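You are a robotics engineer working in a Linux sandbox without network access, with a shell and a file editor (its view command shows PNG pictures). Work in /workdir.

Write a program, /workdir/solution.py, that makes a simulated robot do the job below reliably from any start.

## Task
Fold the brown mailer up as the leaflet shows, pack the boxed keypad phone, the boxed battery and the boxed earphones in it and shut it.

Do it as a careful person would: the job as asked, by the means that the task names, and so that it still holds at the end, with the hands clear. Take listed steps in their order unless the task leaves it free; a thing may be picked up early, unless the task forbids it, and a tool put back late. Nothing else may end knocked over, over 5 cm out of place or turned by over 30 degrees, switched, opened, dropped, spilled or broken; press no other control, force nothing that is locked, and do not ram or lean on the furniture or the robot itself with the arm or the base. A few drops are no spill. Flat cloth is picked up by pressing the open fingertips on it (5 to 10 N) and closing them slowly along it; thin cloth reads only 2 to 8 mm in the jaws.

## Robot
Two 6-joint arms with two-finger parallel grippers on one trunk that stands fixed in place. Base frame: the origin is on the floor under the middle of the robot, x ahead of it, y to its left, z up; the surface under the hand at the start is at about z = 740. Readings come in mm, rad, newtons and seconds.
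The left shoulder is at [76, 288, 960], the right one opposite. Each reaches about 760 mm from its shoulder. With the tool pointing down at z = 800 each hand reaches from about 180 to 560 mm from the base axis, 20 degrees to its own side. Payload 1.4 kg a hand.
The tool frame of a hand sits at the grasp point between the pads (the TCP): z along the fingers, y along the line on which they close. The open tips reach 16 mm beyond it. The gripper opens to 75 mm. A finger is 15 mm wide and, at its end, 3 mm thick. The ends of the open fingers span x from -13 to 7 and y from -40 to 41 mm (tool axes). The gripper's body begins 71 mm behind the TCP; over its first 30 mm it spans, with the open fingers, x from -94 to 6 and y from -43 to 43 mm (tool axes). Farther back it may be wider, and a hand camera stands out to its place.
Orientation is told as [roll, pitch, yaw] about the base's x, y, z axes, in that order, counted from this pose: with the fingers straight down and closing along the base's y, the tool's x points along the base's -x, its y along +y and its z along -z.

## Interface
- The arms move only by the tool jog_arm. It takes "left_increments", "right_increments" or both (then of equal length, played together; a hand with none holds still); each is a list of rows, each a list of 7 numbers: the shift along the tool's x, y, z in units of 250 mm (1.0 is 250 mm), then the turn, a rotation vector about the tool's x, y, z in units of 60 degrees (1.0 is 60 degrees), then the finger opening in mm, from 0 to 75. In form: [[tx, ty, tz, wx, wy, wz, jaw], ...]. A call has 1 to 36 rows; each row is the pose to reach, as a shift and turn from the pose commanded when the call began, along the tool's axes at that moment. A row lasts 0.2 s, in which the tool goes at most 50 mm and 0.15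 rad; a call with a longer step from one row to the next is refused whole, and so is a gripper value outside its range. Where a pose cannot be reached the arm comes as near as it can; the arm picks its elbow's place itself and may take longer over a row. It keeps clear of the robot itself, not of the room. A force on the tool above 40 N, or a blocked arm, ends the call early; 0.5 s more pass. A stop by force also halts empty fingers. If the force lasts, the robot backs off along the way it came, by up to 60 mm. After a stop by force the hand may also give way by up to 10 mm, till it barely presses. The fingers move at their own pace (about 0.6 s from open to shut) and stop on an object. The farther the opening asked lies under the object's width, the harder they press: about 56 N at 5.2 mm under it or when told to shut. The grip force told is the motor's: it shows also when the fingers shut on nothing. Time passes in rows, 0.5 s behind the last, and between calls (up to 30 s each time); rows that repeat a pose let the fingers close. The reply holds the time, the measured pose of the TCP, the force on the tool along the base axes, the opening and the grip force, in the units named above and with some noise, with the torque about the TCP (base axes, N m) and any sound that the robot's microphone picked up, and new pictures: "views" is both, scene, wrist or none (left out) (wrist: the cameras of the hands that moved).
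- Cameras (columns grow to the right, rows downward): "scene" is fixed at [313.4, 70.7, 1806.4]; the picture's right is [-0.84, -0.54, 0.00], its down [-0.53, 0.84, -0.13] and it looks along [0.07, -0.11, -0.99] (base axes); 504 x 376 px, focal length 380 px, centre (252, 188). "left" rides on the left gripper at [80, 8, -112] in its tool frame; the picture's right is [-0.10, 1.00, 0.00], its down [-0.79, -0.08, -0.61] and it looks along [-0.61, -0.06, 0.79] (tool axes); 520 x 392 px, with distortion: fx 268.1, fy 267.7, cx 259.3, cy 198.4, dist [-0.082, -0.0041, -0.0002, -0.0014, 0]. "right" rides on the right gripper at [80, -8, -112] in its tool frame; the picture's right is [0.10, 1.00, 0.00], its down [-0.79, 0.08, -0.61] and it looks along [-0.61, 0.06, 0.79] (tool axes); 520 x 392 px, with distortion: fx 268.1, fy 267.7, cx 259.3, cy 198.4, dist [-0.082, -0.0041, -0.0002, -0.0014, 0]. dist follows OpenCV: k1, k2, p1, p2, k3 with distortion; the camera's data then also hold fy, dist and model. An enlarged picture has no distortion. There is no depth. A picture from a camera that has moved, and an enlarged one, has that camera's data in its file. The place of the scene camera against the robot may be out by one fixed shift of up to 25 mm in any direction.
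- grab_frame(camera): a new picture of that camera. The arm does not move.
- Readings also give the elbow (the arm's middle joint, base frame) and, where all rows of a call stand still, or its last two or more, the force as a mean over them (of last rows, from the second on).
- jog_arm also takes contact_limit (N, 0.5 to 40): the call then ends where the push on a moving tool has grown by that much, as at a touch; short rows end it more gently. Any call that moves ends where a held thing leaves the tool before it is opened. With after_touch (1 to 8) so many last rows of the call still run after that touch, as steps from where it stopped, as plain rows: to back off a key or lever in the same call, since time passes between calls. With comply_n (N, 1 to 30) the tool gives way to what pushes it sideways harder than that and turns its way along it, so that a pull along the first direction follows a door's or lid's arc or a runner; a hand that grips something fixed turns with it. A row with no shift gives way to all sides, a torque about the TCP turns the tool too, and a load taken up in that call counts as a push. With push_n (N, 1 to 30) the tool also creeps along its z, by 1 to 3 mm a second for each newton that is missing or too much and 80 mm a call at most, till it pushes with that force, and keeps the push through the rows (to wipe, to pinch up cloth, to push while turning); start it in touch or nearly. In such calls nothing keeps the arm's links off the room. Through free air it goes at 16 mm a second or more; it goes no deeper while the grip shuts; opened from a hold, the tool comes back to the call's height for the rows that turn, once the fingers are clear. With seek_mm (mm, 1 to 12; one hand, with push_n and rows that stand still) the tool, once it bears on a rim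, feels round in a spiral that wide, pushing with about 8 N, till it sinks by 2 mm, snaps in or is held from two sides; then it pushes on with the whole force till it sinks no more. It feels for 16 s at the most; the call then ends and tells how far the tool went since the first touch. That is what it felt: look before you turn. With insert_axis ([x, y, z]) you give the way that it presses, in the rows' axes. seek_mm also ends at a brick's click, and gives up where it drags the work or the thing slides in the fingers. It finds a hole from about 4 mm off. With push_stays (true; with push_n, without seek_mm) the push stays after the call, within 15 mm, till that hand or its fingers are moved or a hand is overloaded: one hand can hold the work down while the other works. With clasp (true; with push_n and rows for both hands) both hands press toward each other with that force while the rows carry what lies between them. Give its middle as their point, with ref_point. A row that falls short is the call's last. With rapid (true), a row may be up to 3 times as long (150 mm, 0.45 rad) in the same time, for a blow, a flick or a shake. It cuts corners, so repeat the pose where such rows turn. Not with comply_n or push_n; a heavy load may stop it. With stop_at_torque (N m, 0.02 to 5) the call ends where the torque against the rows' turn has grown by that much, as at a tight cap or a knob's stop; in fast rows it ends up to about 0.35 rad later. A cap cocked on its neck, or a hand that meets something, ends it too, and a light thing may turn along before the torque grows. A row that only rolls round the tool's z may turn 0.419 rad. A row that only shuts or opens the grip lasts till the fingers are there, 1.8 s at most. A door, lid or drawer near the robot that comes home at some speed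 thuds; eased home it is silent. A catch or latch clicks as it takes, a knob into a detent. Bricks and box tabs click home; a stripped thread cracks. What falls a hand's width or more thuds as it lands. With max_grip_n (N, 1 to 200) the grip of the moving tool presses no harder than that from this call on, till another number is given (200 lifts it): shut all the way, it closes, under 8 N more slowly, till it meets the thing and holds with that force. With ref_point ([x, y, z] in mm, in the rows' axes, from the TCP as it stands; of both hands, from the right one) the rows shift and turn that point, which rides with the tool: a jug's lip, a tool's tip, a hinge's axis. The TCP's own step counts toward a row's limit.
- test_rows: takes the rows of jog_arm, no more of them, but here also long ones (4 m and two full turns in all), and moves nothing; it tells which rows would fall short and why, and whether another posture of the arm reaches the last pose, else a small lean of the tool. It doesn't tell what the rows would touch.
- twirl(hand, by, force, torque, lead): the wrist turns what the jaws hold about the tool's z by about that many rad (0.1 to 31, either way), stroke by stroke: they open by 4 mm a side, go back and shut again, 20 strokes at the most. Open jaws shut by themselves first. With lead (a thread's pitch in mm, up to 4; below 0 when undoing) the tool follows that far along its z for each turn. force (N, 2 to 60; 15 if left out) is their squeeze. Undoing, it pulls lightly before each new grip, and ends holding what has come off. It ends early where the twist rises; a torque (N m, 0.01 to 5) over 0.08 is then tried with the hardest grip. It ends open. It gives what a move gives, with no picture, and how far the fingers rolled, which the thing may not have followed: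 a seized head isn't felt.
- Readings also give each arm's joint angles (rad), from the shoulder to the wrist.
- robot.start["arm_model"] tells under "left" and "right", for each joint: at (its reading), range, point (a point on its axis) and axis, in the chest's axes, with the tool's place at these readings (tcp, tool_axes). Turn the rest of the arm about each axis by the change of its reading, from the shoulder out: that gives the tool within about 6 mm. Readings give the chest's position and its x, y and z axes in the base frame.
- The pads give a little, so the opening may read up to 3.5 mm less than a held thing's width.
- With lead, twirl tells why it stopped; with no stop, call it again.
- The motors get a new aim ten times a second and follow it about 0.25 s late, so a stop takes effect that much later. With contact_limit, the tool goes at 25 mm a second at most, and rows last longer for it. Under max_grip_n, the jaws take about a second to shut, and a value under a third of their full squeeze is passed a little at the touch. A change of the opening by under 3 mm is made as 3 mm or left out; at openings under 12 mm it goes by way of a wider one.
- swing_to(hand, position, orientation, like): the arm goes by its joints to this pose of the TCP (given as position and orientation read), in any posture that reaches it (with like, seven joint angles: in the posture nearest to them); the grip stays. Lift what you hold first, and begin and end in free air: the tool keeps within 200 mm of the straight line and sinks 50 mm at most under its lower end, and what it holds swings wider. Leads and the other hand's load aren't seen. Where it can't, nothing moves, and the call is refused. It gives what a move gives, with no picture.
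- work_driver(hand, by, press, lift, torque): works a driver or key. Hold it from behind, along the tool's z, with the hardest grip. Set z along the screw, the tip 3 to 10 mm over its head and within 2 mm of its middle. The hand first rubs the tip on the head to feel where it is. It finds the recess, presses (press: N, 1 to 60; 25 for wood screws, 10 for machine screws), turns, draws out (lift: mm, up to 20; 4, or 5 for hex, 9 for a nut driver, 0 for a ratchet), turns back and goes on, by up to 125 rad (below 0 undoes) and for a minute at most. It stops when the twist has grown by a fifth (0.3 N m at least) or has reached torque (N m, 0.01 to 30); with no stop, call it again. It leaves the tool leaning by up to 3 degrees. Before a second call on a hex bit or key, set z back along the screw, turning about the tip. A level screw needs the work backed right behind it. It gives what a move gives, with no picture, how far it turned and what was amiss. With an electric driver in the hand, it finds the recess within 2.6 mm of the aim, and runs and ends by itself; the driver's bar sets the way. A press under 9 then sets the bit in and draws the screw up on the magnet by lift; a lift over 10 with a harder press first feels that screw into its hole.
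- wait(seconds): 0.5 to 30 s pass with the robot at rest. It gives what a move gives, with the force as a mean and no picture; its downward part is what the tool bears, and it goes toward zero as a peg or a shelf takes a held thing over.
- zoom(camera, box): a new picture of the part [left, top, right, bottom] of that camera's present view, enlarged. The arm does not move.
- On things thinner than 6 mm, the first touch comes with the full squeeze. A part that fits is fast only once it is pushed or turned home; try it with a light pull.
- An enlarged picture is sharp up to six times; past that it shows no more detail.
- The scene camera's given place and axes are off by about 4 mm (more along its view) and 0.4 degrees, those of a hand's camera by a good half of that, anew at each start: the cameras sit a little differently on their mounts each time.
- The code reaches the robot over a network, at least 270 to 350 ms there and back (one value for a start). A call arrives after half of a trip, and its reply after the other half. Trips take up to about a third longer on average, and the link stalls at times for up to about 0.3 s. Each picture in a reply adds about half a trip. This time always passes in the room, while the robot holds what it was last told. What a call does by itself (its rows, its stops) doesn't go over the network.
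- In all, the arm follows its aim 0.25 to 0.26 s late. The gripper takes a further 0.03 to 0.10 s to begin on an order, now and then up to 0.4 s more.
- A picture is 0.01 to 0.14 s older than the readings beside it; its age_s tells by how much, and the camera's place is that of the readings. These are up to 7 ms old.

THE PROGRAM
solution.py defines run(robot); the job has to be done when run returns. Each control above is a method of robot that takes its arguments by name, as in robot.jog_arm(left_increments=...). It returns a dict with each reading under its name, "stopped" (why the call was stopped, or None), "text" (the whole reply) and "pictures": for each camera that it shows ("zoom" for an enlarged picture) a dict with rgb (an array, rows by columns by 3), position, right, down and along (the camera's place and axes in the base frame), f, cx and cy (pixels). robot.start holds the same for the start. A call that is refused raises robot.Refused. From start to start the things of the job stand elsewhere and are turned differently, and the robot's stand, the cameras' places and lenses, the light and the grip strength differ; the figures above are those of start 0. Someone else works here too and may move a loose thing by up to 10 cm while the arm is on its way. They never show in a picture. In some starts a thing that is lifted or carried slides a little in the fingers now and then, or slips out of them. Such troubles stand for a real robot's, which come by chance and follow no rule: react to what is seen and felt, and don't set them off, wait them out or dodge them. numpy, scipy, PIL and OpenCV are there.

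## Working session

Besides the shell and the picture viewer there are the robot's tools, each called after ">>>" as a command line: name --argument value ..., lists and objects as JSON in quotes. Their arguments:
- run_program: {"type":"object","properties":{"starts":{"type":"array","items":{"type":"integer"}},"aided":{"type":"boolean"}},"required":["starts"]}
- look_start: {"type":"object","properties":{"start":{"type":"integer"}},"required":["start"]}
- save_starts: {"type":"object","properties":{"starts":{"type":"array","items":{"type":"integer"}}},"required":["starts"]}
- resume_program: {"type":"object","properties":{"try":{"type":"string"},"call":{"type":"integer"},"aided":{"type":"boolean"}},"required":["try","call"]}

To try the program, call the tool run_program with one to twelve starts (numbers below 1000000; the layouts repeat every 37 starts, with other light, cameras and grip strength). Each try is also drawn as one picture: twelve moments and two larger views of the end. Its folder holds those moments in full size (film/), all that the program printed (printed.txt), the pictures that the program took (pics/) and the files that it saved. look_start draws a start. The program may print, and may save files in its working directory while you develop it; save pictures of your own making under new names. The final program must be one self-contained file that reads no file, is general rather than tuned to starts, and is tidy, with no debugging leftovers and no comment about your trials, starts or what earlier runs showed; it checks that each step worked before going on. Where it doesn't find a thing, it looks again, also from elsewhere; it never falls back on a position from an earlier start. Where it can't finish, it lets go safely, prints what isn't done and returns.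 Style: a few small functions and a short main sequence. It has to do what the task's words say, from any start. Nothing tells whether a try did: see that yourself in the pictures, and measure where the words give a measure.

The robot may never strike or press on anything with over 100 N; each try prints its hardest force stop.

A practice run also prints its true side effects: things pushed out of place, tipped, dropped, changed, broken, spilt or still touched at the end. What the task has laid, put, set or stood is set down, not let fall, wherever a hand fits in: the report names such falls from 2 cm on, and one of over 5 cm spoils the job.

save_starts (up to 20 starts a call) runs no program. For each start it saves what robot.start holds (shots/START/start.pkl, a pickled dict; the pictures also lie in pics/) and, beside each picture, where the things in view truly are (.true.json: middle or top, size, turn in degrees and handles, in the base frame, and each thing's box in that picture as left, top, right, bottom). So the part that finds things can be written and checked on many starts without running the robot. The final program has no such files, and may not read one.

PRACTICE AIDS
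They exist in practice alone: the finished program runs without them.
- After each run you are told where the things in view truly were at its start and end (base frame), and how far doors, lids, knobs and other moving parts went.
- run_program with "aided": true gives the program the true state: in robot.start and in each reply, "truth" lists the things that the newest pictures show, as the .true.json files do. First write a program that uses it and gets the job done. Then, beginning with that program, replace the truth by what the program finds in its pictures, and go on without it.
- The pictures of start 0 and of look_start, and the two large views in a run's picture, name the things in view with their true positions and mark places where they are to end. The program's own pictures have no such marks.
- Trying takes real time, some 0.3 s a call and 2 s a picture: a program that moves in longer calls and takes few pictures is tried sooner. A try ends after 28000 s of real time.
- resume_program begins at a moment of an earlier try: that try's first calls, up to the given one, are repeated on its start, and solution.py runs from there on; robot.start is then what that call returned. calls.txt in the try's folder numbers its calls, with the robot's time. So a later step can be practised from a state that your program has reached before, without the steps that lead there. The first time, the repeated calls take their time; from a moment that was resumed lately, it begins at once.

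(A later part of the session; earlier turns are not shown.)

```bash
cd /workdir; cat src/f_fold.py
```

```text
# ---------------------------------------------------------------- folding the end walls and their ears

BACK, FRONT, LID, TUCK = ("back", 0), ("front", 0), ("lid", 0), ("tuck", 0)
END = {BACK: 1, FRONT: -1}
EDGE, HEEL = (4, 0, 16), (-4.5, 0, 16)                       # the shut tips at their straight and their slanted edge


def ear(wall, side):
    return wall[0] + " ear", side


def read(table, angle):
    """The values that a table, with angles in its first column, gives for an angle."""
    angles, *columns = np.transpose(table)
    return [np.interp(angle, angles, column) for column in columns]


def slant(lean, twist):
    """Lean and twist of a hand that comes in from its side, leaning along the line on which it closes."""
    s, c = sincos(twist)
    return (lean * s, -lean * c), twist


def hold(job, side, spot, lean, twist, force, jaw=0):
    """Aims that set the fingertips down on the card and press."""
    return [job.box.aim(side, (*spot, z), lean, twist, jaw, np.multiply(force, share)) for z, share in ((30, 0), (14, 0), (5, 0.1), (5, 1))]


def shifted(job, side, aim, *shifts):
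    """The aim, without its force, moved by each of these shifts in the mailer's frame."""
    return [replace(aim, point=aim.point + yaw(job.box.heading) @ [x, y * side, z], force=np.zeros(3)) for x, y, z in shifts]


def rise(job, side, height=30):
    """Aims that ease a hand's pressure and lift it straight up."""
    return shifted(job, side, job.arms[side].aim, (0, 0, 3), (0, 0, height))


def aside(job, side):
    """Where a hand waits, clear of the box and with a view of it."""
    return job.box.aim(side, (-20, 200, 140), (10, -45))


def before(job, side):
    """Where a hand sees the whole front wall."""
    return job.box.aim(side, (-50, 200, 140), (0, -45))


def above(job, side):
    """Where a hand sees the raised lid against the table."""
    return job.box.aim(side, (-50, 150, 260), (20, -15))


def gate(job, side, twist=-90):
    """Where a hand turns on its way in over the floor, or out."""
    return job.box.aim(side, (-10, 170, 110), (5, -28), twist)


def hold_front(job, side, height=38):
    """Pinch the front wall, stand it upright, draw the box to the near work place and press it down."""
    def grip(angle, z, jaw, force=0):
        x = -59 - 50 * sincos(angle)[1]
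        return box.aim(side, (x, 48, z), (0, -28), -90, jaw, (0, -0.15 * force, -force))
    box = job.box
    rest, box.angle[FRONT] = box.angle[FRONT], 90
    job.move({side: [gate(job, side), grip(rest, 95, 44)]})
    job.move({side: [grip(rest, height, 44)] * 2 + [grip(90, height, 20)] + [grip(90, height, 0)] * 4}, 20)
    if job.arms[side].width < 0.8:
        raise Failed("the fingers have missed the front wall")
    if astray(box, job.near):
        box.place, box.heading = job.near.place.copy(), job.near.heading
        job.move({side: [grip(90, height, 0, 0.5)] * 2}, 8)
    job.move({side: [grip(90, height, 0, 13)]})
    job.measure({-side: [aside(job, -side)]}, {BACK: (box.angle[BACK] - 12, 95)})


def let_go(job, side, jaw=36):
    """Ease a hand's pressure, open it, and lift it out."""
    eased, up = shifted(job, side, job.arms[side].aim, (0, 0, 1), (0, 10, 60))
    job.move({side: [eased] * 2 + [replace(eased, jaw=jaw)] * 4 + [replace(up, jaw=jaw), gate(job, side)]}, 25)


def survey(job, folds, lookout=aside):
    job.measure({side: [lookout(job, side)] for side in NAME}, folds)


def scrape(job, side, flap, x, edge, peak, push=8):
    """Lift a flat flap by the friction of one pad on its cut edge."""
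    def pad(angle, out=0, push=0, lift=0, z=0.5):
        box = job.box.folded({(flap, side): angle})
        return box.aim(side, (x, edge + out, z), (0, -8), 0, 56, (0, -push, lift), (1, 28, 16), flap)
    job.move({side: [pad(0, 8, z=50), pad(0, 8, z=8)]}, 25)
    job.move({side: [pad(0, 8, 0, -1), pad(0, 8, 0, -3), pad(0, 8, 0, -3), pad(0, 3, 1, -2), pad(0, 0, 2, -2)]
              + [pad(0, 0, push, lift) for lift in np.arange(-2, 1.1, 0.5)]}, 4)
    job.move({side: [pad(angle, 0, push, 1) for angle in np.linspace(5, peak, 5)]}, 3)
    job.move({side: [pad(peak, 0, 1, 1), pad(peak - 5, 12), pad(peak / 2, 25)]}, 10)


def loosen_ear(job, wall, side):
    """Bend a wall's ear off the table, so that a finger fits under it."""
    end, flap = END[wall], ear(wall, side)
    for _ in range(4):
        if job.box.angle[flap] > 6 or job.table.inside(job.box.room(np.array([97 * end, 150 * side, 0]))) < -25:
            return
        job.move({-side: hold(job, -side, (15 * end + 15, 48), (14, -22), -90, (0, -3, -17))}, 25)
        scrape(job, side, flap[0], 83 * end, 149.5, 48)
        job.measure({side: [job.box.aim(side, (70 * end - 10, 190, 70), (5, -35), 10, 75)]}, {flap: (0, 45)})
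        job.move({-side: rise(job, -side)})
    raise Failed("an ear does not come off the table")


PRIES = {                                   # wall's angle, finger's y and z on the wall, its lean, twist and roll
    BACK: [(0, 100, 3, 66, 35, 0), (3, 98, 2, 66, 35, 0), (10, 94, 0, 66, 35, 0), (20, 91, -2, 68, 30, 8),
           (40, 90, -3, 72, 20, 20), (64, 90, -3, 74, 12, 33)],
    FRONT: [(0, 100, 3, 66, 30, 0), (3, 98, 2, 66, 30, 0), (10, 93, 0, 66, 28, 0), (20, 92, -2, 66, 28, 0),
            (40, 91, -3, 66, 28, 0), (60, 90, -3, 63, 32, 0), (85, 90, -3, 58, 38, 0)]}


def pry(job, wall, side):
    """Wedge the lower one of the open fingers under an ear and raise the wall on it."""
    box, end, table = job.box, END[wall], PRIES[wall]
    peak, rest = table[-1][0], table[-1][0] / 2
    outer, inner = (112, 84) if wall == BACK else (107, 97)
    low = 0 if box.angle[ear(wall, side)] > 6 else -8

    def finger(angle, push=0, lift=0, x=outer, out=0, up=0):
        y, z, lean, twist, roll = read(table, angle)
        return box.folded({wall: angle}).aim(side, (x * end, y + out, z + up), *slant(lean, twist), 75,
                                             (0, -push, lift), (3, 37.5, 16), wall[0], -roll)
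    holder = (hold(job, -side, (10, 15), (15, -25), -90, (2, -3, -18)) if wall == BACK else
              hold(job, -side, (5, 28), (14, -27), -95, (-1.5, -4, -17)))
    job.move({side: [box.aim(side, (inner * end, 175, 30), *slant(50, 20), 75, tip=(3, 37.5, 16)),
                     finger(0, x=inner, out=70, up=17), finger(0, x=inner, out=60, up=3 + 1.5 * low)], -side: holder}, 25)
    job.move({side: [finger(0, 0, -0.5, inner + 3, 45, low), finger(0, 1, 0, 104, 20, 1), finger(0, 2, -0.5, out=3), finger(0, 4)]}, 6)
    job.move({side: [finger(3, 4, 5)]}, 3); note('3', side)
    job.follow({side: [finger(row[0], 3 if row[0] < 30 or wall == BACK else 1, 5) for row in table[2:]]}, [side], most=9); note('pried', side)
    job.move({side: [finger(0.77 * peak, lift=1.5), finger(rest, up=-3), finger(rest, x=inner + 10, out=80)]}, 12)
    lookout = box.aim(side, (40, 185, 135), (15, -35), 5) if wall == BACK else before(job, side)
    job.measure({side: [box.aim(side, (65 * end, 200, 65), (10, -48), 10, 75), lookout]}, {wall: (0, 70), ear(wall, side): (0, 90)})
    job.move({-side: rise(job, -side)})


def ear_ranges(job, wall):
    return {ear(wall, side): (-50, 100 if job.box.angle[ear(wall, side)] > 35 else 40) for side in NAME}


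BACK_PUSH = [                               # wall's angle, finger's place on the blank, its lean and twist, its push
    (30, 184, 108, -24, 20, -74, 15, 2), (55, 184, 108, -14, 11, -75, 8, 2), (75, 184, 108, -8, 0, -72, 0, 2),
    (95, 184, 108, -4, -7, -66, -6, 2), (122, 184, 108, -3, -8, -54, -8, 2), (132, 150, 69, -3, -8, -38, -35, 3),
    (142, 114, 30, -3, -8, -24, -70, 5), (155, 114, 30, -3, -8, -24, -70, 10), (170, 114, 30, -3, -8, -24, -70, 17)]


def push_back(job):
    """Bend the back wall forward by the lid's wing and let it spring back. Once it stands half way,
    the other hand holds a side flap instead of the floor, and the finger slides down onto the wall and irons it."""
    rest = job.box.angle[BACK]
    peak, after = (170, 85) if rest > 52 else (122, 62)

    def finger(angle, share=0, out=0, off=0):
        x, y, z, *lean, twist, push = read(BACK_PUSH, angle)
        return job.box.folded({BACK: angle}).aim(LEFT, (x, y + out, z - off), lean, twist, 0,
                                                 np.array([-0.25, 0, 1]) * push * share, EDGE, "back")

    def holder(angle):
        lean, force = read([(55, 18, 16), (75, 28, 14), (95, 38, 11), (120, 47, 9)], angle)
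        return (hold(job, RIGHT, (0, 190), (0, -36), -90, (1, -3, -17), 66) if peak > 130 else
                hold(job, RIGHT, (-30, 22), (lean, -10), -90, (2.3, 0, -force)))
    angles = [row[0] for row in BACK_PUSH if rest + 15 < row[0] <= peak]
    job.move({LEFT: [finger(rest, out=80, off=-15), finger(rest, out=62)], RIGHT: holder(0)}, 25)
    job.move({LEFT: [finger(rest, off=2), finger(rest + 10, 0.25)]}, 12)
    for angle in angles:
        job.follow({LEFT: [finger(angle, 1)], RIGHT: holder(angle)[-1:]}, [LEFT], step=18, most=3 + read(BACK_PUSH, angle)[-1], slack=7); note('%d'%angle, LEFT, RIGHT)
    angles = [angle for angle in angles[-2::-1] if angle > after] + [after]
    job.move({LEFT: [finger(angle, 0.4 * (angle > after)) for angle in angles] + [finger(after, off=5), finger(after, out=72, off=5)],
              RIGHT: [holder(angle)[-1] for angle in angles]}, 20)
    job.measure({LEFT: [job.box.aim(LEFT, (40, 210, 150), (10, -45), 10), job.box.aim(LEFT, (-30, 190, 170), (20, -35), 25)]},
                {BACK: (15, 110), **ear_ranges(job, BACK)})
    job.move({RIGHT: rise(job, RIGHT)})


def push_front(job):
    """Ride up the front wall with the fingers' slanted edge and press it nearly flat onto the floor."""
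    def finger(angle, off=0, share=1, y=65):
        lean, twist, down = read([(45, 36, 55, 0.5), (80, 32, 18, 0.5), (100, 15, 0, 6), (125, 10, 0, 6), (150, 18, 0, 1), (175, 22, 0, 1)], angle)
        s, c = sincos(max(135 - lean - angle, 0))
        return job.box.folded({FRONT: angle}).aim(LEFT, (-122 + 20 * c, y, -20 * s - off), (lean, -22), twist, 0,
                                                  np.array([down, 0, 4.5]) * share, HEEL, "front")

    def holder(angle):
        pull, force = read([(40, 1, 16), (90, 1.5, 16), (120, 1, 16), (150, 0.5, 9), (170, 0, 9)], angle)
        return hold(job, RIGHT, (30, 25), (15, -22), -95, (-pull, -3, -force))
    rest, peak = job.box.angle[FRONT], 178
    job.move({LEFT: [finger(rest + 10, 25, 0, 170), finger(rest, 10, 0, 130)], RIGHT: holder(rest)}, 25)
    job.move({LEFT: [finger(rest, 8, 0), finger(rest + 10, 0, 0.3)]}, 10)
    angles = np.linspace(rest + 25, peak, 8)
    job.follow({LEFT: [finger(angle) for angle in angles], RIGHT: [holder(angle)[-1] for angle in angles]}, [LEFT], step=12, most=11, slack=6); note('peak', LEFT, RIGHT)
    job.move({LEFT: [finger(angle, 0, (angle - 90) / (peak - 90)) for angle in np.linspace(peak, 90, 5)[1:]]
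              + [finger(90, 15, 0), finger(90, 15, 0, 170)]}, 15)
    job.move({RIGHT: rise(job, RIGHT, 12) + [job.box.aim(RIGHT, (0, 60, 70), (16, -18), -92), gate(job, RIGHT)]})
    survey(job, {FRONT: (30, 110), **ear_ranges(job, FRONT)}, before)


def raise_wall(job, wall):
    """Stand an end wall up. Card springs back by half, so it has to be bent nearly flat onto the floor."""
    box, upright = job.box, 85 if wall == BACK else 82
    for nudges in range(3):
        survey(job, {wall: (0, 105)}, aside if wall == BACK else before)
        goal = job.far if wall == FRONT else job.flat if box.angle[wall] < 18 else job.middle
        if nudges < 2 and box.angle[wall] < 80 and astray(box, goal):
            nudge(job, goal)
        else:
            break
    side = RIGHT if box.angle[wall] < 18 and box.angle[ear(wall, LEFT)] > 40 else LEFT
    job.move({-side: [gate(job, -side)]})
    if box.angle[wall] < 18:
        loosen_ear(job, wall, side)
        pry(job, wall, side)
    else:
        for _ in range(3):
            if box.angle[wall] < upright and not astray(box, goal, 3):
                (push_back if wall == BACK else push_front)(job)
    job.move({-side: [gate(job, -side)]})
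    return box.angle[wall] > 76


def bend(job, side, fold, spot, postures, force, lead=25, way=(0, 1, 0.25)):
    """Push a panel at a spot with the shut fingers, up to the last angle of their postures, and let it spring back.
    The postures are rows of angle, lean and twist; the fingers come and go along `way`. True if it got there."""
    def finger(angle, push=0):
        *lean, twist = read(postures, angle)
        return job.box.folded({fold: angle}).aim(side, (*spot, -4), lean, twist, 0, (0, 0, push), EDGE, fold[0])
    rest, peak = job.box.angle[fold], postures[-1][0]
    first, after = finger(rest - lead), max(0.55 * peak, rest)
    job.move({side: shifted(job, side, first, np.multiply(way, 70) + 50 * UP, np.multiply(way, 40))})
    job.move({side: [first]}, 12); note('at', side)
    way_over = [finger(angle, force) for angle in np.linspace(min(rest + 15, peak), peak, 8)]
    reached = job.follow({side: way_over}, [side], step=16, most=3 * force, slack=5); note('peak %s' % reached, side)
    job.move({side: [finger(peak + share * (after - peak), force * (1 - share)) for share in (0.3, 0.65, 1)]
              + shifted(job, side, finger(after - 4), np.multiply(way, 15), np.multiply(way, 80) + 20 * UP)}, 15); note('off', side)
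    job.box.angle[fold] = after
    return reached


EAR_STROKES = [                             # wall, the ear's angle below which the stroke is needed, postures
    (BACK, 40, [(-62, 0, -55, -45), (-38, 8, -55, -30), (0, 15, -55, -15), (40, 15, -55, 0), (70, 15, -55, 15), (100, 22, -49, 30)]),
    (BACK, 62, [(25, 10, -48, -114), (60, 20, -48, -114), (90, 15, -48, -105), (125, 15, -47, -100), (160, 25, -45, -90)]),
    (FRONT, 62, [(0, 30, -40, -75), (70, 30, -40, -60), (110, 18, -44, -65), (160, 2, -46, -75)])]


def fold_ears(job, side):
    """Swing both ears of a side in between the walls."""
    ears = [ear(wall, side) for wall in END]
    survey(job, {**{flap: (-50, 100) for flap in ears}, **{wall: (60, 100) for wall in END}})
    if min(job.box.angle[flap] for flap in ears) >= 62:
        return True
    hold_front(job, -side)
    for wall, below, postures in EAR_STROKES:
        if job.box.angle[ear(wall, side)] < below:
            bend(job, side, ear(wall, side), (74 * END[wall], 139), postures, 1.5, 25 + 5 * END[wall])
    let_go(job, -side)
```

```bash
cd /workdir; cat src/h_goods.py src/i_lid.py
```

```text
# ---------------------------------------------------------------- the goods

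PAD = (0, 0, 9)                                              # the part of the pads that holds a good
LIFT = 32
BERTHS = {                                  # place in the box, heading for the left hand, tilt, the leans that fit in
    "phone": ((12, 0, CARD), -90, 14, (25, 15, 35)),
    "battery": ((0, 33, CARD + 19), 0, 0, (30, 38, 24)),
    "earphones": ((0, -33, CARD + 19), 0, 0, (30, 38, 24))}


def grasp(place, heading, lean, up=0, jaw=0, down=0):
    """The aim that holds a good across its width, leaning along its length."""
    return Mailer(*place[:2], heading).aim(LEFT, (0, 0, place[2] - TABLE + 11 + up), (lean, 0), 0, jaw, (0, 0, -down), PAD)


def ease(job, side, aim):
    """How far an arm stays, at an aim, from its limits, the trunk, the table and what stands beside it."""
    parts = np.array([aim.place(part) for part in ((80, 0, -121), (-75, 0, -72), (-44, 0, -166))])
    room = [from_trunk(parts) - [25, 45, 80], job.table.margins(parts)[:, 1] - [20, 20, 55], parts[:, 2] - TABLE - [15, 15, 60]]
    return min(np.min(room), 150 * inverse(side, aim.place((0, 0, 0)), aim.R)[1])


def hover(good, place, heading, lean, jaw=0):
    """The aim over a good from which the hand's camera sees all of it."""
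    back = max(good.size[0] - 70, 0) * np.clip(lean / 50, 0, 0.7)
    return grasp(place - back * yaw(heading)[:, 0], heading, lean, 75, jaw)


def comfort(job, good, side, *posture):
    return min(30, ease(job, side, grasp(*posture)), ease(job, side, hover(good, *posture)))


def way_to_take(job, good, place, heading, leans, least=10):
    """Hand, heading and lean for taking a good that lies so, or None."""
    side = min(NAME, key=lambda side: abs(place[1] - 300 * side))
    ways = [(side, turn, lean) for lean in leans for turn in heading % 180 - np.array([0, 180])]
    scores = [comfort(job, good, side, place, turn, lean) for _, turn, lean in ways]
    return ways[np.argmax(scores)] if max(scores) > least else None


def seen_in(job, good, views, height=0):
    for view in views:
        job.sight.adopt(job.sight.gather(), view)
        if good.spot(view, job.table, height):
            return True
    return False


SEARCH = [((270, 330, 160), (0, 0), 0), ((400, 230, 230), (5, 10), 20), ((480, 300, 230), (25, -5), 0), ((290, 240, 230), (-15, 5), 40)]


def seek(job, good):
    """Look for a good on the table, from more and more places."""
    for posture in SEARCH:
        aims = {side: Mailer(0, 0, 0).aim(side, *posture, jaw=75) for side in NAME}
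        views = job.views({side: [aim if ease(job, side, aim) > 10 else parked(side)] for side, aim in aims.items()})
        halves = (job.overview(job.table.middle + yaw(job.table.heading) @ [-110, 260 * side, 0], 330) for side in sorted(NAME, reverse=good.size[0] > 100))
        if seen_in(job, good, halves) or seen_in(job, good, views):
            return True
    good.place = None
    return False


def slide(job, good, hooked):
    """Slide a good toward the place beside the mailer, with a fingertip pressed on it or hooked behind it."""
    side = min(NAME, key=lambda side: abs(good.place[1] - 300 * side))
    way = unit(job.near.place + [20, 310 * side, 0] - good.place)
    rim = min(np.array(good.size) / 2 / (abs(way @ yaw(good.heading)) + 1e-6))
    start = good.place + (7 * UP - (rim + 22) * way if hooked else (good.size[2] + 1) * UP)

    def finger(posture, shift, up, press=0):
        aim = Mailer(0, 0, 0).aim(side, (0, 0, 0), posture[:2], posture[2])
        return replace(aim, point=start + shift * way + up * UP, force=press * (not hooked) * (0.45 * way * (shift > 0) - UP))

    def merit(posture):
        return min(35, *(ease(job, side, finger(posture, *at)) for at in product((0, 90), (0, 60)))) - np.abs(posture) @ [0.1, 0.1, 0.02]
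    best = max(product((-25, -10, 10, 25, 35, 45), (-25, -10, 10, 25), (0, -45, -90, 45, 85)), key=merit)
    job.move({side: [parked(side), finger(best, 0, 60), finger(best, 0, 10)]})
    job.arms.move({side: [finger(best, *at) for at in ((0, 0, 1), (0, 0, 11), (5, 0, 11), (90, 0, 11), (90, 3))]}, 10); note('slid %s %s' % (hooked, best), side)
    job.move({side: rise(job, side, 60) + [parked(side)]})


def draw_near(job, good):
    """Bring a good that no hand can take to where one can."""
    for hooked in (False, True):
        was = good.place
        slide(job, good, hooked)
        if not seek(job, good) or np.linalg.norm(good.place - was) > 40:
            return


def take(job, good, side, heading, lean):
    """Look at a good from just above it, and lift it. Gives the heading at which it is held, or None."""
    meant, jaw = good.place, min(good.size[1] + 24, 75)
    halfway = grasp((meant + [330, 330 * side, TABLE]) / 2, heading / 2, lean / 2, 110, jaw)
    job.move({side: [replace(parked(side), jaw=jaw)]})
    found = seen_in(job, good, job.views({side: [halfway, hover(good, meant, heading, lean, jaw)]}))
    turn = (good.heading - heading + 90) % 180 - 90; note('hover %s %s %.0f %s' % (good.name, fmt(good.place), good.heading, found))
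    if found and np.linalg.norm(good.place - meant) < 25 and abs(turn) < 15:
        heading += turn
        job.move({side: [grasp(good.place, heading, lean, up, jaw) for up in (40, 15, 0, 0)] + [grasp(good.place, heading, lean)] * 4}, 20); note('grip', side)
        if abs(job.arms[side].width - good.size[1] + 2) < 5:
            if job.arms.move({side: [grasp(good.place, heading, lean, LIFT)]}, 20, carrying=True):
                return heading
        job.move({side: [replace(job.arms[side].aim, jaw=75)] * 3 + [grasp(good.place, heading, lean, 75, 75)]})
    if not found:
        good.place = None
    job.move({side: [parked(side)]})


def set_down(job, good, side, way, final):
    """Carry a good along the way and let go of it once it rests at the final aim.
    Where the way is barred, the good goes back to where it lay. True if it has arrived."""
    def lower(way, end):
        return (job.arms.move({side: way + shifted(job, side, end, (0, 0, 25))}, 35, carrying=True) and
                job.arms.move({side: shifted(job, side, end, (0, 0, 4)) + [end] * 2}, 8, carrying=True))
    arm = job.arms[side]
    back = [*way[::-1], arm.aim], shifted(job, side, arm.aim, (0, 0, -LIFT))[0]
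    arrived = lower(way, final); note('down', side)
    if not arrived and arm.width > 20:
        nearest = np.argmin([np.linalg.norm(aim.point - arm.aim.point) for aim in back[0]])
        lower(back[0][nearest:], back[1])
    held = arm.width > 20
    opened = replace(arm.aim, jaw=good.size[1] + 9 if held else 0, force=np.zeros(3))
    job.move({side: [opened] * 4 + shifted(job, side, opened, (0, 0, 75 if held else 20))}, 20)
    return arrived and held


def busy_map(job, stages):
    """For each cell of GRID, its distance from where the blank will pass and the hands will work."""
    free = np.ones(GRID.shape[:2], np.uint8)
    for box in stages:
        x, y, _ = np.moveaxis(np.clip((GRID - box.place) @ yaw(box.heading) + 300.5, 0, 599).astype(int), -1, 0)
        free[PATTERN[y, x] >= 0] = 0
    x, y, _ = np.moveaxis((GRID - stages[-1].place) @ yaw(stages[-1].heading), -1, 0)
    free[(x > -160) & (y < 330) & ((y > -280) & (x < 140) | (y > -150) & (x < 290))] = 0
    return 4 * cv2.distanceTransform(free, cv2.DIST_L2, 5)


def distance(busy, good, place, heading):
    corners = np.array([(x, y, 0) for x in (-0.5, 0, 0.5) for y in (-0.5, 0.5)]) * good.size @ yaw(heading).T + place
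    return map_coordinates(busy, ((corners - GRID[0, 0])[:, :2] / 4).T, order=1).min()


def shelve(job, good, busy):
    """Move a good to the nearest free place from which a hand can pack it."""
    way = way_to_take(job, good, good.place, good.heading, (15, 25, 0, 35, -15, 42, -28))
    if way is None:
        return draw_near(job, good)
    side, heading, lean = way
    others = [other for other in job.goods if other is not good and other.place is not None]
    places = [np.array([x, y * side, TABLE]) for x in range(240, 641, 20) for y in range(215, 696, 15)]
    places = [place for place in places if job.table.inside(place) > 25 + good.size[0] / 2
              and all(np.linalg.norm(other.place - place) > 25 + (good.size[0] + other.size[0]) / 2 for other in others)]
    options = [(min(distance(busy, good, place, turn), 25) * 20 - np.linalg.norm(place - good.place) / 2 - abs(turn) / 4, n, turn)
               for n, place in enumerate(places) for turn in (0, -45 * side, -90 * side)]
    for _, n, turn in sorted(options, reverse=True):
        if comfort(job, good, side, places[n], turn, lean) > 15 and way_to_take(job, good, places[n], turn, BERTHS[good.name][3], 20):
            heading = take(job, good, side, heading, lean)
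            if heading is not None:
                over = [grasp((good.place + places[n]) / 2, (heading + turn) / 2, lean, LIFT), grasp(places[n], turn, lean, LIFT)]
                held = set_down(job, good, side, over, grasp(places[n], turn, lean, down=1))
                good.place, good.heading = places[n] if held else None, turn
                job.move({side: [parked(side)]})
            return
    raise Failed("there is no room for the %s" % good.name)


def clear_goods(job, stages):
    """Move the goods out of the way of the blank, which is to pass through the stages."""
    busy = busy_map(job, stages)
    for good in job.goods:
        seek(job, good)
    for good in job.goods * 4:
        if (good.place is not None or seek(job, good)) and distance(busy, good, good.place, good.heading) < 8:
            shelve(job, good, busy)


def lay_in(job, good, side, heading, lean):
    """Take a good and lay it in its berth."""
    (x, y, z), turn, tilt, _ = BERTHS[good.name]
    box = job.box

    def over(y, z, down=0):
        aim = grasp(box.room(np.array([x, y, z])), box.heading + turn * side, lean, down=down)
        return replace(aim, R=rot(yaw(box.heading) @ np.radians([0, -tilt, 0])) @ aim.R)
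    heading = take(job, good, side, heading, lean)
    if heading is not None:
        beside = over(250 * side, 90)
        turning = grasp((good.place + beside.point) / 2 * [1, 1, 0] + TABLE * UP, (heading + box.heading + turn * side) / 2, lean, 70)
        good.place = None
        if set_down(job, good, side, [turning, beside, over(y, 90)], over(y, z + 0.45 * tilt, 1)):
            job.move({side: [over(y, 105)]})
        job.move({side: [over(250 * side, 105)]})


def packed(job, good):
    """Whether a good is seen to lie inside the box."""
    box, top = job.box, BERTHS[good.name][0][2] + good.size[2]
    inside = box.room(np.array([(x, y, top) for x in range(-54, 55, 2) for y in range(-88, 89, 2)]))
    for side in NAME:
        view = job.views({side: [box.aim(side, (-25, 75, 150), (12, -12), -20, 75)], -side: [aside(job, -side)]})[0]
        job.move({side: [aside(job, side)]})
        job.sight.adopt(job.sight.gather(), view)
        share = 4 * np.nansum(view.sample(np.float32(good.coloured(*view.tints())), inside)) / np.prod(good.size[:2]); note('share %.2f' % share)
        if share > 0.28:
            return True
    return False


def pack(job, number):
    good = job.goods[number]
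    if good.place is None:
        survey(job, {})
        if packed(job, good):
            return True
        if not seek(job, good):
            raise Failed("the %s is not to be found" % good.name)
    way = way_to_take(job, good, good.place, good.heading, BERTHS[good.name][3])
    if way is None:
        return shelve(job, good, busy_map(job, [job.box]))
    survey(job, {})
    lay_in(job, good, *way)


# ---------------------------------------------------------------- the lid

OVER_GOODS = 48
TUCK_STROKE = [(-25, 15, -42, -30), (10, 10, -42, -28), (45, 10, -40, -30), (90, 20, -30, -40), (142, 30, -28, -60)]
WING_STROKE = [(0, 5, -56, 30), (60, 10, -53, 30), (100, 28, -52, 30), (135, 42, -50, 35), (182, 52, -44, 40)]


def fetch(job):
    """Draw the packed box back to the near work place."""
    hold_front(job, RIGHT, OVER_GOODS)
    let_go(job, RIGHT)


def fold_tuck(job):
    """One hand pinches the lid and presses the box down by it; the other bends the tuck flap over."""
    def grip(jaw, out=0, down=0):
        aim = job.box.aim(RIGHT, (190 + out, 70 + out, 1.5), (0, -45), 90, jaw, on="lid", roll=90 - job.box.angle[BACK] - job.box.angle[LID])
        return replace(aim, force=-down * UP)
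    survey(job, {LID: (-25, 40), TUCK: (0, 100)}, above)
    if astray(job.box, job.near):
        return fetch(job)
    turning = job.box.aim(RIGHT, (20, 200, 200), (10, -40), 45, 50)
    job.move({RIGHT: [turning, grip(50, 65)]})
    job.move({RIGHT: [grip(50)] * 2 + [grip(0)] * 5 + [grip(0, 0, 9)]}, 20); note('grip', RIGHT)
    if job.arms[RIGHT].width < 0.8:
        raise Failed("the fingers have missed the lid")
    reached = bend(job, LEFT, TUCK, (278, 5), TUCK_STROKE, 3.5); note('bent', RIGHT)
    job.move({RIGHT: [grip(0)] * 2 + [grip(40)] * 4 + [grip(40, 65), turning]}, 25)
    survey(job, {LID: (-25, 40), TUCK: (0, 100)}, above)
    return job.box.angle[TUCK] > (62 if reached else 76)


def fold_wing(job, side):
    wing = "wing", side
    survey(job, {LID: (-10, 40), wing: (0, 100)}, above)
    if job.box.angle[wing] > 75:
        return True
    hold_front(job, -side, OVER_GOODS)
    bend(job, side, wing, (168, 125), WING_STROKE, 1.5, 15)
    let_go(job, -side)


def tuck_in(job):
    """Take the corner of lid and tuck flap between the fingertips, so that the flap passes inside the front wall,
    lower it, and press the lid home with the rear fingertip. The other hand stands behind the box as a stop."""
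    def cage(lid, tuck, push=0, along=0, slack=0):
        box = job.box.folded({LID: lid, TUCK: tuck})
        x, lean, roll = read([(0, 274, -52, 2), (40, 274, -38, -3), (61, 273, -30, -21), (74, 268, -28, -28)], lid)
        depth = box.local(LEFT, box.aim(LEFT, (x, 0, 0), on="tuck").point, "lid")[2]
        jaw = min(depth / sincos(lid + roll)[1] + slack, 75)
        return box.aim(LEFT, (x, -15, 0), (0, lean), -90, jaw, (along, 0, push), (4, -jaw / 2, 16), "tuck", roll)

    def press(lid, down):
        return job.box.folded({LID: lid}).aim(LEFT, (192, -15, 0), (0, -25), -90, 70, (0, 0, down), (4, 35, 16), "lid", -8)

    def stop(x, y, z, down=0):
        return job.box.aim(RIGHT, (x, y, z), (-3, -53), 0, 0, (0, 0, -down), EDGE)
    lid, tuck = job.box.angle[LID], job.box.angle[TUCK]
    behind = [job.box.aim(RIGHT, (45, 180, 120), (18, -50)), stop(80, 110, 40), stop(75, 25, 22)]
    job.move({RIGHT: behind})
    job.follow({RIGHT: [stop(64, 20, 12)]}, [RIGHT], step=15, most=2, slack=2.5); note('stop', RIGHT)
    job.move({RIGHT: [stop(64, 20, 2, 1), stop(64, 20, 2, 11)]}, 6, steady=True); note('stop', RIGHT)
    if lid < 64:
        job.move({LEFT: shifted(job, LEFT, cage(lid, tuck, slack=14), (0, 100, 50), (0, 0, 25), (0, 0, 6))}, 25); note('over', LEFT)
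        if not job.follow({LEFT: [cage(lid, 95, 2, 0, 6), cage(lid, 108, 3, 0.5)]}, [LEFT], step=12, most=7):
            raise Failed("the fingers do not get round the tuck flap")
        for angle in (10, 25, 40, 52, 62, 74):
            if angle > lid:
                job.follow({LEFT: [cage(angle, 113, 2.8, 2.5)]}, [LEFT], step=12, most=7); note('%d' % angle, LEFT, RIGHT)
    else:
        job.move({LEFT: shifted(job, LEFT, press(lid, 0), (0, 100, 60), (0, 0, 25))}, 25)
    job.move({LEFT: [press(76, 5)]}, 10); note('open', LEFT)
    job.move({LEFT: [press(84, 6), press(92, 8), press(92, 8)]}, 8); note('pressed', LEFT)
    job.move({LEFT: rise(job, LEFT, 70) + [replace(above(job, LEFT), jaw=70)], RIGHT: [stop(66, 20, 6)] + behind[::-1]}); note('up', LEFT)
    job.box.angle.update({LID: 90, TUCK: 90})


def shut(job):
    survey(job, {LID: (-10, 92), TUCK: (40, 110)}, above)
    if job.box.angle[LID] < 25 and astray(job.box, job.near):
        return fetch(job)
    if job.box.angle[LID] < 80:
        tuck_in(job)
    survey(job, {LID: (10, 92), TUCK: (40, 110)})
    return job.box.angle[LID] > 80
```

```bash
cd /workdir; cat src/g_sides.py; cat dry; cat dev/dry.py; cat dev/x23.py dev/x31.py
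```

```text
# ---------------------------------------------------------------- the double side walls

def rolled(job, side, outer, curl):
    """The mailer with a side's outer wall at an angle and its two further creases curled by so much in all."""
    rim = min(0.7 * curl, 90)
    return job.box.folded({("outer", side): outer, ("rim", side): rim, ("inner", side): curl - rim})


def lift_side(job, side):
    """Bend a side flap off the table by the friction of one pad on its cut edge."""
    def pad(angle, out=0, push=0, lift=0, z=0.5):
        box = rolled(job, side, angle, min(angle, 20))
        return box.aim(side, (-30, 229 + out, z), (angle / 3, -8 - angle / 3), 0, 56, (0, -push, lift), (1, 28, 16), "inner")
    job.move({side: [pad(0, 8, z=50), pad(0, 8, z=8)]}, 25)
    job.move({side: [pad(0, 8, 0, -1), pad(0, 8, 0, -3), pad(0, 8, 0, -3), pad(0, 3, 1, -2), pad(0, 0, 2, -2)]
              + [pad(0, 0, 7, lift) for lift in np.arange(-2, 1.1, 0.5)]
              + [pad(angle, 0, push, 1.2) for angle, push in ((3, 6), (10, 5), (20, 4), (35, 3), (60, 2.5))]}, 4); note('lifted', side, -side)
    job.move({side: [pad(45, 0, 1, 0.5), pad(30, 3), pad(25, 25)]}, 10)
    job.measure({side: [aside(job, side)]}, {("outer", side): (0, 60), ("rim", side): (0, 15)})


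def square_back(job, side):
    """Nudge the back wall upright, till its ears stand on the floor."""
    def finger(angle, push=0, y=122):
        return job.box.folded({BACK: angle}).aim(side, (175, y, -4), (6, -64), -20, 0, (0, 0, push), EDGE, "back")
    rest = job.box.angle[BACK]
    job.move({side: [finger(rest - 10, y=175)]})
    job.move({side: [finger(rest - 10)]}, 20)
    job.follow({side: [finger(rest + 3, 0.5), finger(99, 1.5)]}, [side], most=3); note('square', side, -side)
    job.move({side: [finger(85), finger(85, y=185)]}, 15); note('off', side)
    job.box.angle[BACK] = 90


ROLL = [                                    # outer wall's angle, curl, finger's lean, jaw, push inward and down, its depth
    (70, 20, -55, 0, 1.2, -0.4, -1.5), (88, 25, -50, 0, 1.7, 0, -1.5), (90, 50, -40, 20, 1.8, 1.5, -1.5),
    (90, 75, -25, 60, 1.2, 2.5, -1.5), (90, 90, -15, 60, 0.8, 2.8, -1.5), (90, 95, -13, 55, 0.8, 2.8, -1.5),
    (90, 105, -8, 51.5, 0.5, 2.7, 0), (90, 120, -3, 47, 0.5, 2.4, 0), (90, 130, 0, 42, 0.5, 2.2, 0),
    (90, 140, 0, 37, 0.3, 1.8, 0), (90, 150, 0, 32, 0, 1.5, 0), (90, 160, 0, 27, 0, 1, 0)]


def roll_side(job, side):
    """Stand the outer wall up and curl the inner one down inside it with one finger.
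    A wall that is already curled is stood up by the other finger."""
    def finger(outer, curl, lean, jaw, inward, down, z, y=214):
        aim = rolled(job, side, outer, curl).aim(side, (-22, y, z), (22, lean), 0, jaw, tip=(1, -jaw / 2, 16), on="inner")
        return replace(aim, force=yaw(job.box.heading) @ [0, -inward * side, -down])

    def behind(outer, push=0, off=0):
        lean = np.interp(outer, [50, 92], [-56, -25])
        return rolled(job, side, outer, curl).aim(side, (-22, 146, -off), (22, lean), 0, 75, (0, 0, push), (1, 37.5, 16), "outer")
    rest, curl = job.box.angle["outer", side], job.box.angle["rim", side] + job.box.angle["inner", side]
    if curl < 40:
        job.move({side: shifted(job, side, finger(rest, 10, -45, 0, 0, 0, -18, 250), (0, 0, 45), (0, 0, 0))})
        job.move({side: [finger(rest, 10, -51, 0, 0, 0, -18)]}, 12); note('under', side)
        rows = [(rest + 15, 15, -53, 0, 0.7, -0.8, -6)] + ROLL
    else:
        job.move({side: shifted(job, side, behind(rest, off=12), (0, 60, 60), (0, 25, 15), (0, 0, 0))}, 20); note('again', side)
        job.follow({side: [behind(angle, 1.5) for angle in np.linspace(rest, 92, 4)]}, [side], step=15, most=5); note('stood', side)
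        rows = [row for row in ROLL if row[1] >= min(curl - 10, 105)]
    for row in rows:
        job.follow({side: [finger(*row)]}, [side], step=15, most=5, slack=4 + (row[1] < 100))
        if row[1] in (25, 75, 90, 105, 130, 160) or curl > 40: note('%d %d' % row[:2], side)


def pinch(job, side, jaw, down=0.5, z=22):
    return job.box.aim(side, (-21, 101 - max(jaw, 11) / 2, z), (22, 0), 0, jaw, (0, 0, -down))


def ease_in(job, side):
    """The jaws cannot open slowly, so the soft wrist wedges the double wall between them and eases off as they press down."""
    def wedge(force, down):
        about = yaw(job.box.heading) @ [side, 0, 0]
        aim = job.box.aim(side, (-21, 90.2, 20), (22, 0), 0, 13, (0, 0, -down), (1, -6.5, 16))
        return replace(aim, R=rot(about * np.radians(4 + 0.116 * force)) @ aim.R, torque=45 * force * about)
    for force in (16, 24, 32, 40):
        job.move({side: [wedge(force - 4, 0.15 * force)] + [wedge(force, 0.15 * force)] * 2}); note('wedge%d' % force, side)
        if job.arms[side].squeeze > 24 or job.arms.clicks >= 2:
            break
    job.move({side: [wedge(less, 11) for less in np.arange(force, 11, -3)]}); note('ease12', side)
    job.move({side: [wedge(less, 11) for less in np.arange(11, 3, -1.5)]}); note('ease4', side)
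    job.move({side: [wedge(less, 11) for less in np.arange(3, -9, -1.5)]}); note('ease-8', side)


def slide_in(job, side):
    """Pinch the double wall hard, slacken the grip and slide down."""
    job.move({side: [pinch(job, side, 0)] * 5}); note('hard', side)
    job.move({side: [pinch(job, side, 0, 2)] * 5}, max_grip_n=8); note('shut', side)
    job.move({side: [pinch(job, side, 0, 18)] * 3}); note('slid', side)


def lock_side(job, side):
    """Pinch the double wall, so that the inner foot slides out to the slots, and work its tabs into them."""
    job.move({side: [pinch(job, side, 20)] * 2 + [pinch(job, side, 14)] * 3}); note('14', side)
    for work in (ease_in, slide_in, ease_in):
        if job.arms.clicks >= 2:
            break
        job.move({side: [pinch(job, side, 14)] * 2 + [pinch(job, side, 7)] * 4}); note('7', side)
        job.move({side: [pinch(job, side, 13)] * 3}); note('13', side)
        work(job, side)
        eased = pinch(job, side, job.arms[side].aim.jaw, 2, job.box.local(side, job.arms[side].tip())[2] + 2)
        job.move({side: [eased] * 2}); note('eased', side)
        job.move({side: [replace(eased, jaw=14)] * 3}, max_grip_n=200); note('caged', side)
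    job.move({side: [pinch(job, side, 20)] * 3 + [pinch(job, side, 20, 0, 90)]}); note('up', side)
    job.box.angle.update({("outer", side): 90, ("rim", side): 50, ("inner", side): 63, BACK: 87, FRONT: 88})


def press_rim(job, side):
    """Press the double wall down by its rim."""
    def rim(z, down=0):
        return job.box.aim(side, (-12, 81, z), (22, -52), 0, 0, (0, 0, -down))
    job.move({side: [gate(job, side, 0), rim(90)]})
    job.move({side: [rim(73), rim(66, 1), rim(65, 14), rim(65, 14), rim(65, 14)]}, 10); note('on', side)
    job.move({side: [rim(67), rim(95), gate(job, side, 0)]})


def fold_side(job, side):
    """Raise a side's outer wall and roll its inner wall over the ears, till both tabs have clicked into the floor."""
    outer, rim, inner = (("outer", side), ("rim", side), ("inner", side))
    angle = job.box.angle
    survey(job, {outer: (0, 92)})
    if angle[outer] > 76:
        angle.update({outer: 90, rim: 80, inner: 99})
        press_rim(job, side)
        if job.arms.clicks >= 2:
            return True
        hold_front(job, -side)
        job.move({side: [gate(job, side, 0)] + [replace(pinch(job, side, 20, 0, z), jaw=36) for z in (90, 22)]}, 20); note('astride', side)
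    else:
        if angle[outer] + angle[inner] > 10:
            survey(job, {outer: (0, 75), rim: (0, 60), inner: (0, 75)})
        job.arms.clicks = 0
        hold_front(job, -side)
        square_back(job, side)
        for _ in range(4):
            if angle[outer] < 15:
                lift_side(job, side)
        if angle[outer] < 15:
            raise Failed("the side flap does not come off the table")
        roll_side(job, side)
    lock_side(job, side)
    let_go(job, -side)
#!/usr/bin/env python
import sys; sys.path.insert(0,'/workdir/dev')
from dry import *
checkpoint=lambda n:None
true_angles=lambda r:{}
import builtins,dry as _d; _d.checkpoint=checkpoint
exec(compile(open('/workdir/dev/%s.py'%sys.argv[1]).read(),'x','exec'))
o=dict(a.split('=') for a in sys.argv[2:])
box=Mailer(*eval(o.get('at','440,18,-3.9')))
box.angle.update(globals().get('ASSUME',{}))
arms=DryArms(box)
PEAK={}; CAMS=[]
def EXPECT(s,f,r):
    if s.box.angle[f]>75: return s.box.angle[f]
    pk=max([a[2][f] for a in s.arms.all]); return max(np.interp(pk,[0,8,14,37,64,125,160,172],[0,0,3,14,26,66,86,92]),0) if pk>s.box.angle[f] else s.box.angle[f]
class DrySight:
    def __getattr__(s,k): return lambda *a,**k:300
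class DryJob(Job):
    def __init__(s): s.arms=arms; s.box=box; s.sight=DrySight(); s.scene=None
    def look(s,ways): s.move(ways); return 500
    def move(s,ways,step=40,**k): s.arms.move(ways,step)
    def follow(s,ways,*a,**k): s.arms.move(ways,9); return True
    def measure(s,ways,folds): s.move(ways); s.box.angle.update({f:EXPECT(s,f,r) for f,r in folds.items()}); s.arms.state=dict(s.box.angle); CAMS.extend(camview(s.box,k,w[-1]) for k,w in ways.items() if 'cam' in o)
    def overview(s,*a): return None
    def views(s,ways): s.move(ways); CAMS.extend(camview(s.box,k,w[-1]) for k,w in list(ways.items())[:1] if 'cam' in o); return [None]
job=DryJob()
def fake_goods(job,k):
    import pickle,json
    job.find_table(View(pickle.load(open(f'/workdir/shots/{k}/start.pkl','rb'))['pictures']['scene'])); job.goods=goods()
    T={t['name'].split()[-1]:t for t in json.load(open(f'/workdir/shots/{k}/pics/000_scene.true.json'))['things']}
    for g in job.goods: g.place=np.r_[T[g.name]['centre'][:2],TABLE]; g.heading=T[g.name]['yaw']; g.misfit=0
    def seen(job,g,v,h=0):
        job.arms[1].width=job.arms[-1].width=g.size[1]-2
        if h: g.place=job.box.place.copy()
        return True
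    _d.seen_in=seen
    return T
if 'PRE' in globals(): PRE(job)
globals()[o.get('f','main')](job)
for k,rec,_ in arms.out:
    if rec: print(k,*[t for v,t in rec.values()])
print('rows',arms.rowcount,'aims',len(arms.all))
if 'show' in o: arms.show(eval(o['show']+','),**({'views':eval(o['views'])} if 'views' in o else {}),scale=float(o.get('scale',.8)))
if 'cam' in o: mont(CAMS,'/workdir/dev/a.png',4)
import sys,glob,inspect,copy,os
sys.path.insert(0,'/workdir/dev')
for _f in sorted(glob.glob('/workdir/src/*.py')): exec(compile(open(_f).read(),_f,'exec'))
exec(open('/workdir/dev/clear.py').read())
from mont import mont
np.set_printoptions(precision=2,suppress=True,linewidth=200)
_aim=Mailer.aim
def _aim2(s,*a,**k):
    r=_aim(s,*a,**k); r.state=dict(s.angle) if getattr(s,'copy',0) else None; return r
_fo=Mailer.folded
def _fo2(s,a):
    r=_fo(s,a); r.copy=1; return r
Mailer.folded=_fo2
Mailer.aim=_aim2
_rep=replace
def replace(a,**k):
    r=_rep(a,**k); r.state=getattr(a,'state',None); return r
def fmt(v,d=0): return '('+' '.join('%.*f'%(d,x) for x in v)+')'
class DryArm:
    def __init__(s,side): s.side=side; s.aim=Aim(np.array([300,250.*side,960]),np.diag([-1.,1,-1]),75); s.width=3; s.squeeze=0; s.name=NAME[side]
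    def tip(s): return s.aim.point
    def force(s): return np.array(s.aim.force,float)
class DryArms:
    def __init__(s,box,quiet=False): s.arm={k:DryArm(k) for k in NAME}; s.box=box; s.state=dict(box.angle); s.quiet=quiet; s.shots=[]; s.reply={'stopped':None,'text':''}; s.all=[]; s.rowcount=0; s.clicks=0; s.out=[]
    def __getitem__(s,k): return s.arm[k]
    def move(s,ways,step=40,views='none',**o):
        line=[f for f in inspect.stack(0)[1:5] if f.function not in('move','look','follow')][0]; b=copy.copy(s.box); W={};M={k:(9,0) for k in ways};D={k:0 for k in ways};G=(999,);TL={k:(0,0) for k in ways};Y={k:(0,0) for k in ways}
        for n in range(max(map(len,ways.values()))):
            legs={k:(s[k].aim,w[min(n,len(w)-1)]) for k,w in ways.items()}
            new=[getattr(w[n],'state',None) for w in ways.values() if n<len(w)]; new=[x for x in new if x]; st=dict(new[0]) if new else s.state
            if new: st={k:max((x[k] for x in new),key=lambda v:abs(v-s.box.angle[k])) for k in st}
            parts=max(gap((a.place(e.tip),a.R),(e.point,e.R),12,.15) for a,e in legs.values())
            s.rowcount+=max(gap((a.place(e.tip),a.R),(e.point,e.R),step,.125) for a,e in legs.values())
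            for t in np.arange(1,parts+1)/parts:
                b.angle={k:s.state[k]+t*(st[k]-s.state[k]) for k in st}
                A={k:legs[k][0].toward(legs[k][1],t) if k in legs else s[k].aim for k in NAME}; A0=A; A={k:within_reach(k,A[k]) for k in A}; TL={k:max(TL[k],(np.degrees(np.linalg.norm(rotvec(A[k].R@A0[k].R.T))),n)) for k in ways}; Q={k:q_cmd(k,A[k]) for k in NAME}; QT={k:q_true(k,A[k])[0] for k in NAME}
                G=min(G,armgap(QT[1],QT[-1],A[1].jaw,A[-1].jaw)+(n,))
                for k in NAME:
                    if k in ways:
                        q=Q[k][0]; j=np.r_[q-LOW,HIGH-q]; M[k]=min(M[k],(Q[k][1],'%d:q%d'%(n,j.argmin()%6+1) if j.min()<=Q[k][1]+1e-6 else '%d:far'%n),key=lambda x:x[0]); D[k]=max(D[k],Q[k][2])
                        tr=trunk(k,q,A[k].jaw); a_,b_,r_,_=caps(k,q,A[k].jaw); Y[k]=max(Y[k],((np.maximum(a_[:,1]*k,b_[:,1]*k)+r_).max(),n))
                        if tr<float(os.environ.get("TR",15)): M[k]=min(M[k],(tr/1000-1,'%d:trunk'%n),key=lambda x:x[0])
                    for key,d in clearance(b,k,A[k]).items():
                        if d<{'tip':-1.6,'fing':1.5}.get(key[0],7) and d<W.get((k,)+key,(99,))[0]: W[(k,)+key]=(d,n)
            s.state=st
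            for k in ways: s[k].aim=legs[k][1]
            s.all.append((b.place,b.heading,dict(st),{k:s[k].aim for k in NAME}))
        key='%s:%d'%(line.function,line.lineno)
        if not s.out or s.out[-1][0]!=key: s.out.append([key,{},0])
        rec=s.out[-1][1]; c=s.out[-1][2]; s.out[-1][2]+=len(max(ways.values(),key=len))
        def put(k,v,t):
            if v<rec.get(k,(1e9,))[0]: rec[k]=(v,t)
        for k in ways:
            if M[k][0]<.2: put((k,'m'),M[k][0],'%s m%.2f[%s+%d]'%(NAME[k][0],*M[k],c))
            if Y[k][0]>float(os.environ.get('WIDE',405)): put((k,'y'),-Y[k][0],'%s wide%.0f@%d'%(NAME[k][0],Y[k][0],Y[k][1]+c))
            if TL[k][0]>1: put((k,'t'),-TL[k][0],'%s tilt%.0f@%d'%(NAME[k][0],TL[k][0],TL[k][1]+c))
            if D[k]>.16: put((k,'d'),-D[k],'%s dq%.2f'%(NAME[k][0],D[k]))
        if G[0]<28: put('g',G[0],'gap%d[%d,%d]@%d'%(*G[:3],G[3]+c))
        for k,v in W.items():
            if k[0] in ways and (v[0]<-4.5 or k[1] not in('tip','fing')): put((k[0],k[1].replace('tip','fing'),k[2]),v[0],'%s.%s-%s=%.0f@%d'%(NAME[k[0]][0],k[1],k[2],v[0],v[1]+c))
        return True
    def show(s,idx,out='/workdir/dev/a.png',views=((200,25),(270,5),(180,5)),**k):
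        ims=[]
        for i in idx:
            b=copy.copy(s.box); b.place,b.heading,b.angle,A=s.all[i]; ims+=draw(b,A,views,**k)
        mont(ims,out,len(views) if len(views)>1 else 3)
def note(*a,**k): pass
def variant(side): return 1
def main(job):
    b=job.box; fake_goods(job,int(o.get('k',0))); print(*[(fmt(g.place[:2]),g.heading) for g in (job.flat,job.far,job.near)])
    def at(g): b.place=g.place+np.r_[OFF[:2],0]; b.heading=g.heading+OFF[2]
    P=int(o.get('p',1))
    at(job.flat); job.move({s:[aside(job,s)] for s in NAME}); nudge(job,Mailer(*b.place[:2]+5,b.heading)); at(job.flat); job.move({s:[aside(job,s)] for s in NAME}); job.move({-P:[gate(job,-P)]})
    job.move({-P: hold(job, -P, (30, 48), (14, -22), -90, (0, -3, -17))}, 25); scrape(job,P,'back ear',83,149.5,48)
    b.angle[ear(BACK,P)]=12; pry(job,BACK,P)
    if P<0: job.move({LEFT:[gate(job,LEFT)]}); job.move({s:[aside(job,s)] for s in NAME})
    at(job.middle); job.move({RIGHT:[gate(job,RIGHT)]}); b.angle[BACK]=26; push_back(job); b.angle[BACK]=55; push_back(job); b.angle[BACK]=85
    job.move({s:[before(job,s)] for s in NAME}); nudge(job,job.far)
    at(job.far); job.move({s:[before(job,s)] for s in NAME}); job.move({-P:[gate(job,-P)]}); b.angle[ear(FRONT,P)]=12; pry(job,FRONT,P)
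    if P<0: job.move({LEFT:[gate(job,LEFT)]}); job.move({s:[aside(job,s)] for s in NAME})
    job.move({RIGHT:[gate(job,RIGHT)]}); b.angle[FRONT]=36; push_front(job); b.angle[FRONT]=90
    if 'short' in o: return
    at(job.near)
    for s in NAME:
        b.angle.update({ear(BACK,s):-14,ear(FRONT,s):-36}); hold_front(job,-s); b.angle[BACK]=80
        for wall, below, postures in EAR_STROKES: bend(job, s, ear(wall, s), (74 * END[wall], 139), postures, 1.5, 25 + 5 * END[wall])
        let_go(job,-s); job.move({s:[aside(job,s)] for s in NAME})
    for s in NAME:
        hold_front(job,-s); b.angle[BACK]=80; square_back(job,s); lift_side(job,s); b.angle.update({('outer',s):24,('rim',s):5}); roll_side(job,s); lock_side(job,s); b.angle.update({('rim',s):80,('inner',s):99}); let_go(job,-s); job.move({s:[aside(job,s)] for s in NAME}); press_rim(job,s); job.move({s:[aside(job,s)] for s in NAME})
    b.angle[TUCK]=0; job.measure=lambda w,f:job.move(w); fold_tuck(job); b.angle[TUCK]=76
    for s in NAME: fold_wing(job,s); b.angle['wing',s]=86
    job.move({s:[above(job,s)] for s in NAME}); tuck_in(job)
import os
OFF=eval(os.environ.get('OFF','0,0,0'))
import json
def main(job):
    for k in eval(o.get('ks','range(37)')):
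        T=fake_goods(job,k); b=job.box; m=T['mailer']; b.place=np.r_[m['centre'][:2],TABLE]; b.heading=(m['yaw']+270)%360-180
        if k==3: job.table.leaflet=(6,np.array([700,-30,740.]))
        log=[]; t=job.table
        stages=[between(b,job.flat,s) for s in np.linspace(0,1,13)]
        busy=busy_map(job,stages)
        def take(job,good,side,heading,lean): log.append('take %s%d/%d'%('LR'[side<0],heading,lean)); return heading
        def set_down(job,good,side,way,final): log.append('->%s'%fmt(final.point[:2])); return True
        _d.take=take; _d.set_down=set_down; job.move=lambda *a,**k:None
        dn=draw_near
        def draw(job,g): 
            side = min(NAME, key=lambda side: abs(g.place[1] - 300 * side)); A=[]
            job.move=job.arms.move=lambda w,*a,**k:A.extend(w[side]); E=[]
            for hooked in (True,False): A.clear(); slide(job,g,hooked); E.append(min(ease(job,side,a) for a in A[1:8]))
            g.place=A[6].point*[1,1,0]+TABLE*UP; log.append('DRAW %s e%s'%(fmt(g.place[:2]),fmt(E))); job.move=lambda *a,**k:None
        _d.draw_near=draw
        try:
            for g in job.goods*4:
                if distance(busy,g,g.place,g.heading)<8: log.append('|'+g.name[0]+fmt(g.place[:2])); shelve(job,g,busy)
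            for g in job.goods:
                for _ in range(4):
                    if way_to_take(job,g,g.place,g.heading,BERTHS[g.name][3]) is None: log.append('|late '+g.name[0]+fmt(g.place[:2])); shelve(job,g,busy_map(job,[job.near]))
        except Failed as e: log.append('FAIL '+str(e))
        S=[]
        def drag(job,st,sp): S.append('%.0f'%min(t.from_leaflet(s.room(OUTLINE)).min() for s in st)+'/%.0f'%max(np.linalg.norm(s.room(sp[q])[:2]-[60,300*q]) for s in st for q in NAME)); b.place,b.heading=st[-1].place,st[-1].heading
        _d.drag=drag; _d.find_again=lambda j:None
        l0=t.from_leaflet(b.room(OUTLINE)).min()
        try: place_blank(job,job.flat)
        except Failed as e: S.append('FAIL '+str(e))
        print(k,fmt(job.flat.place[:2]),'leaf %.0f'%l0,S,*log,flush=True)
        _d.draw_near=dn
```

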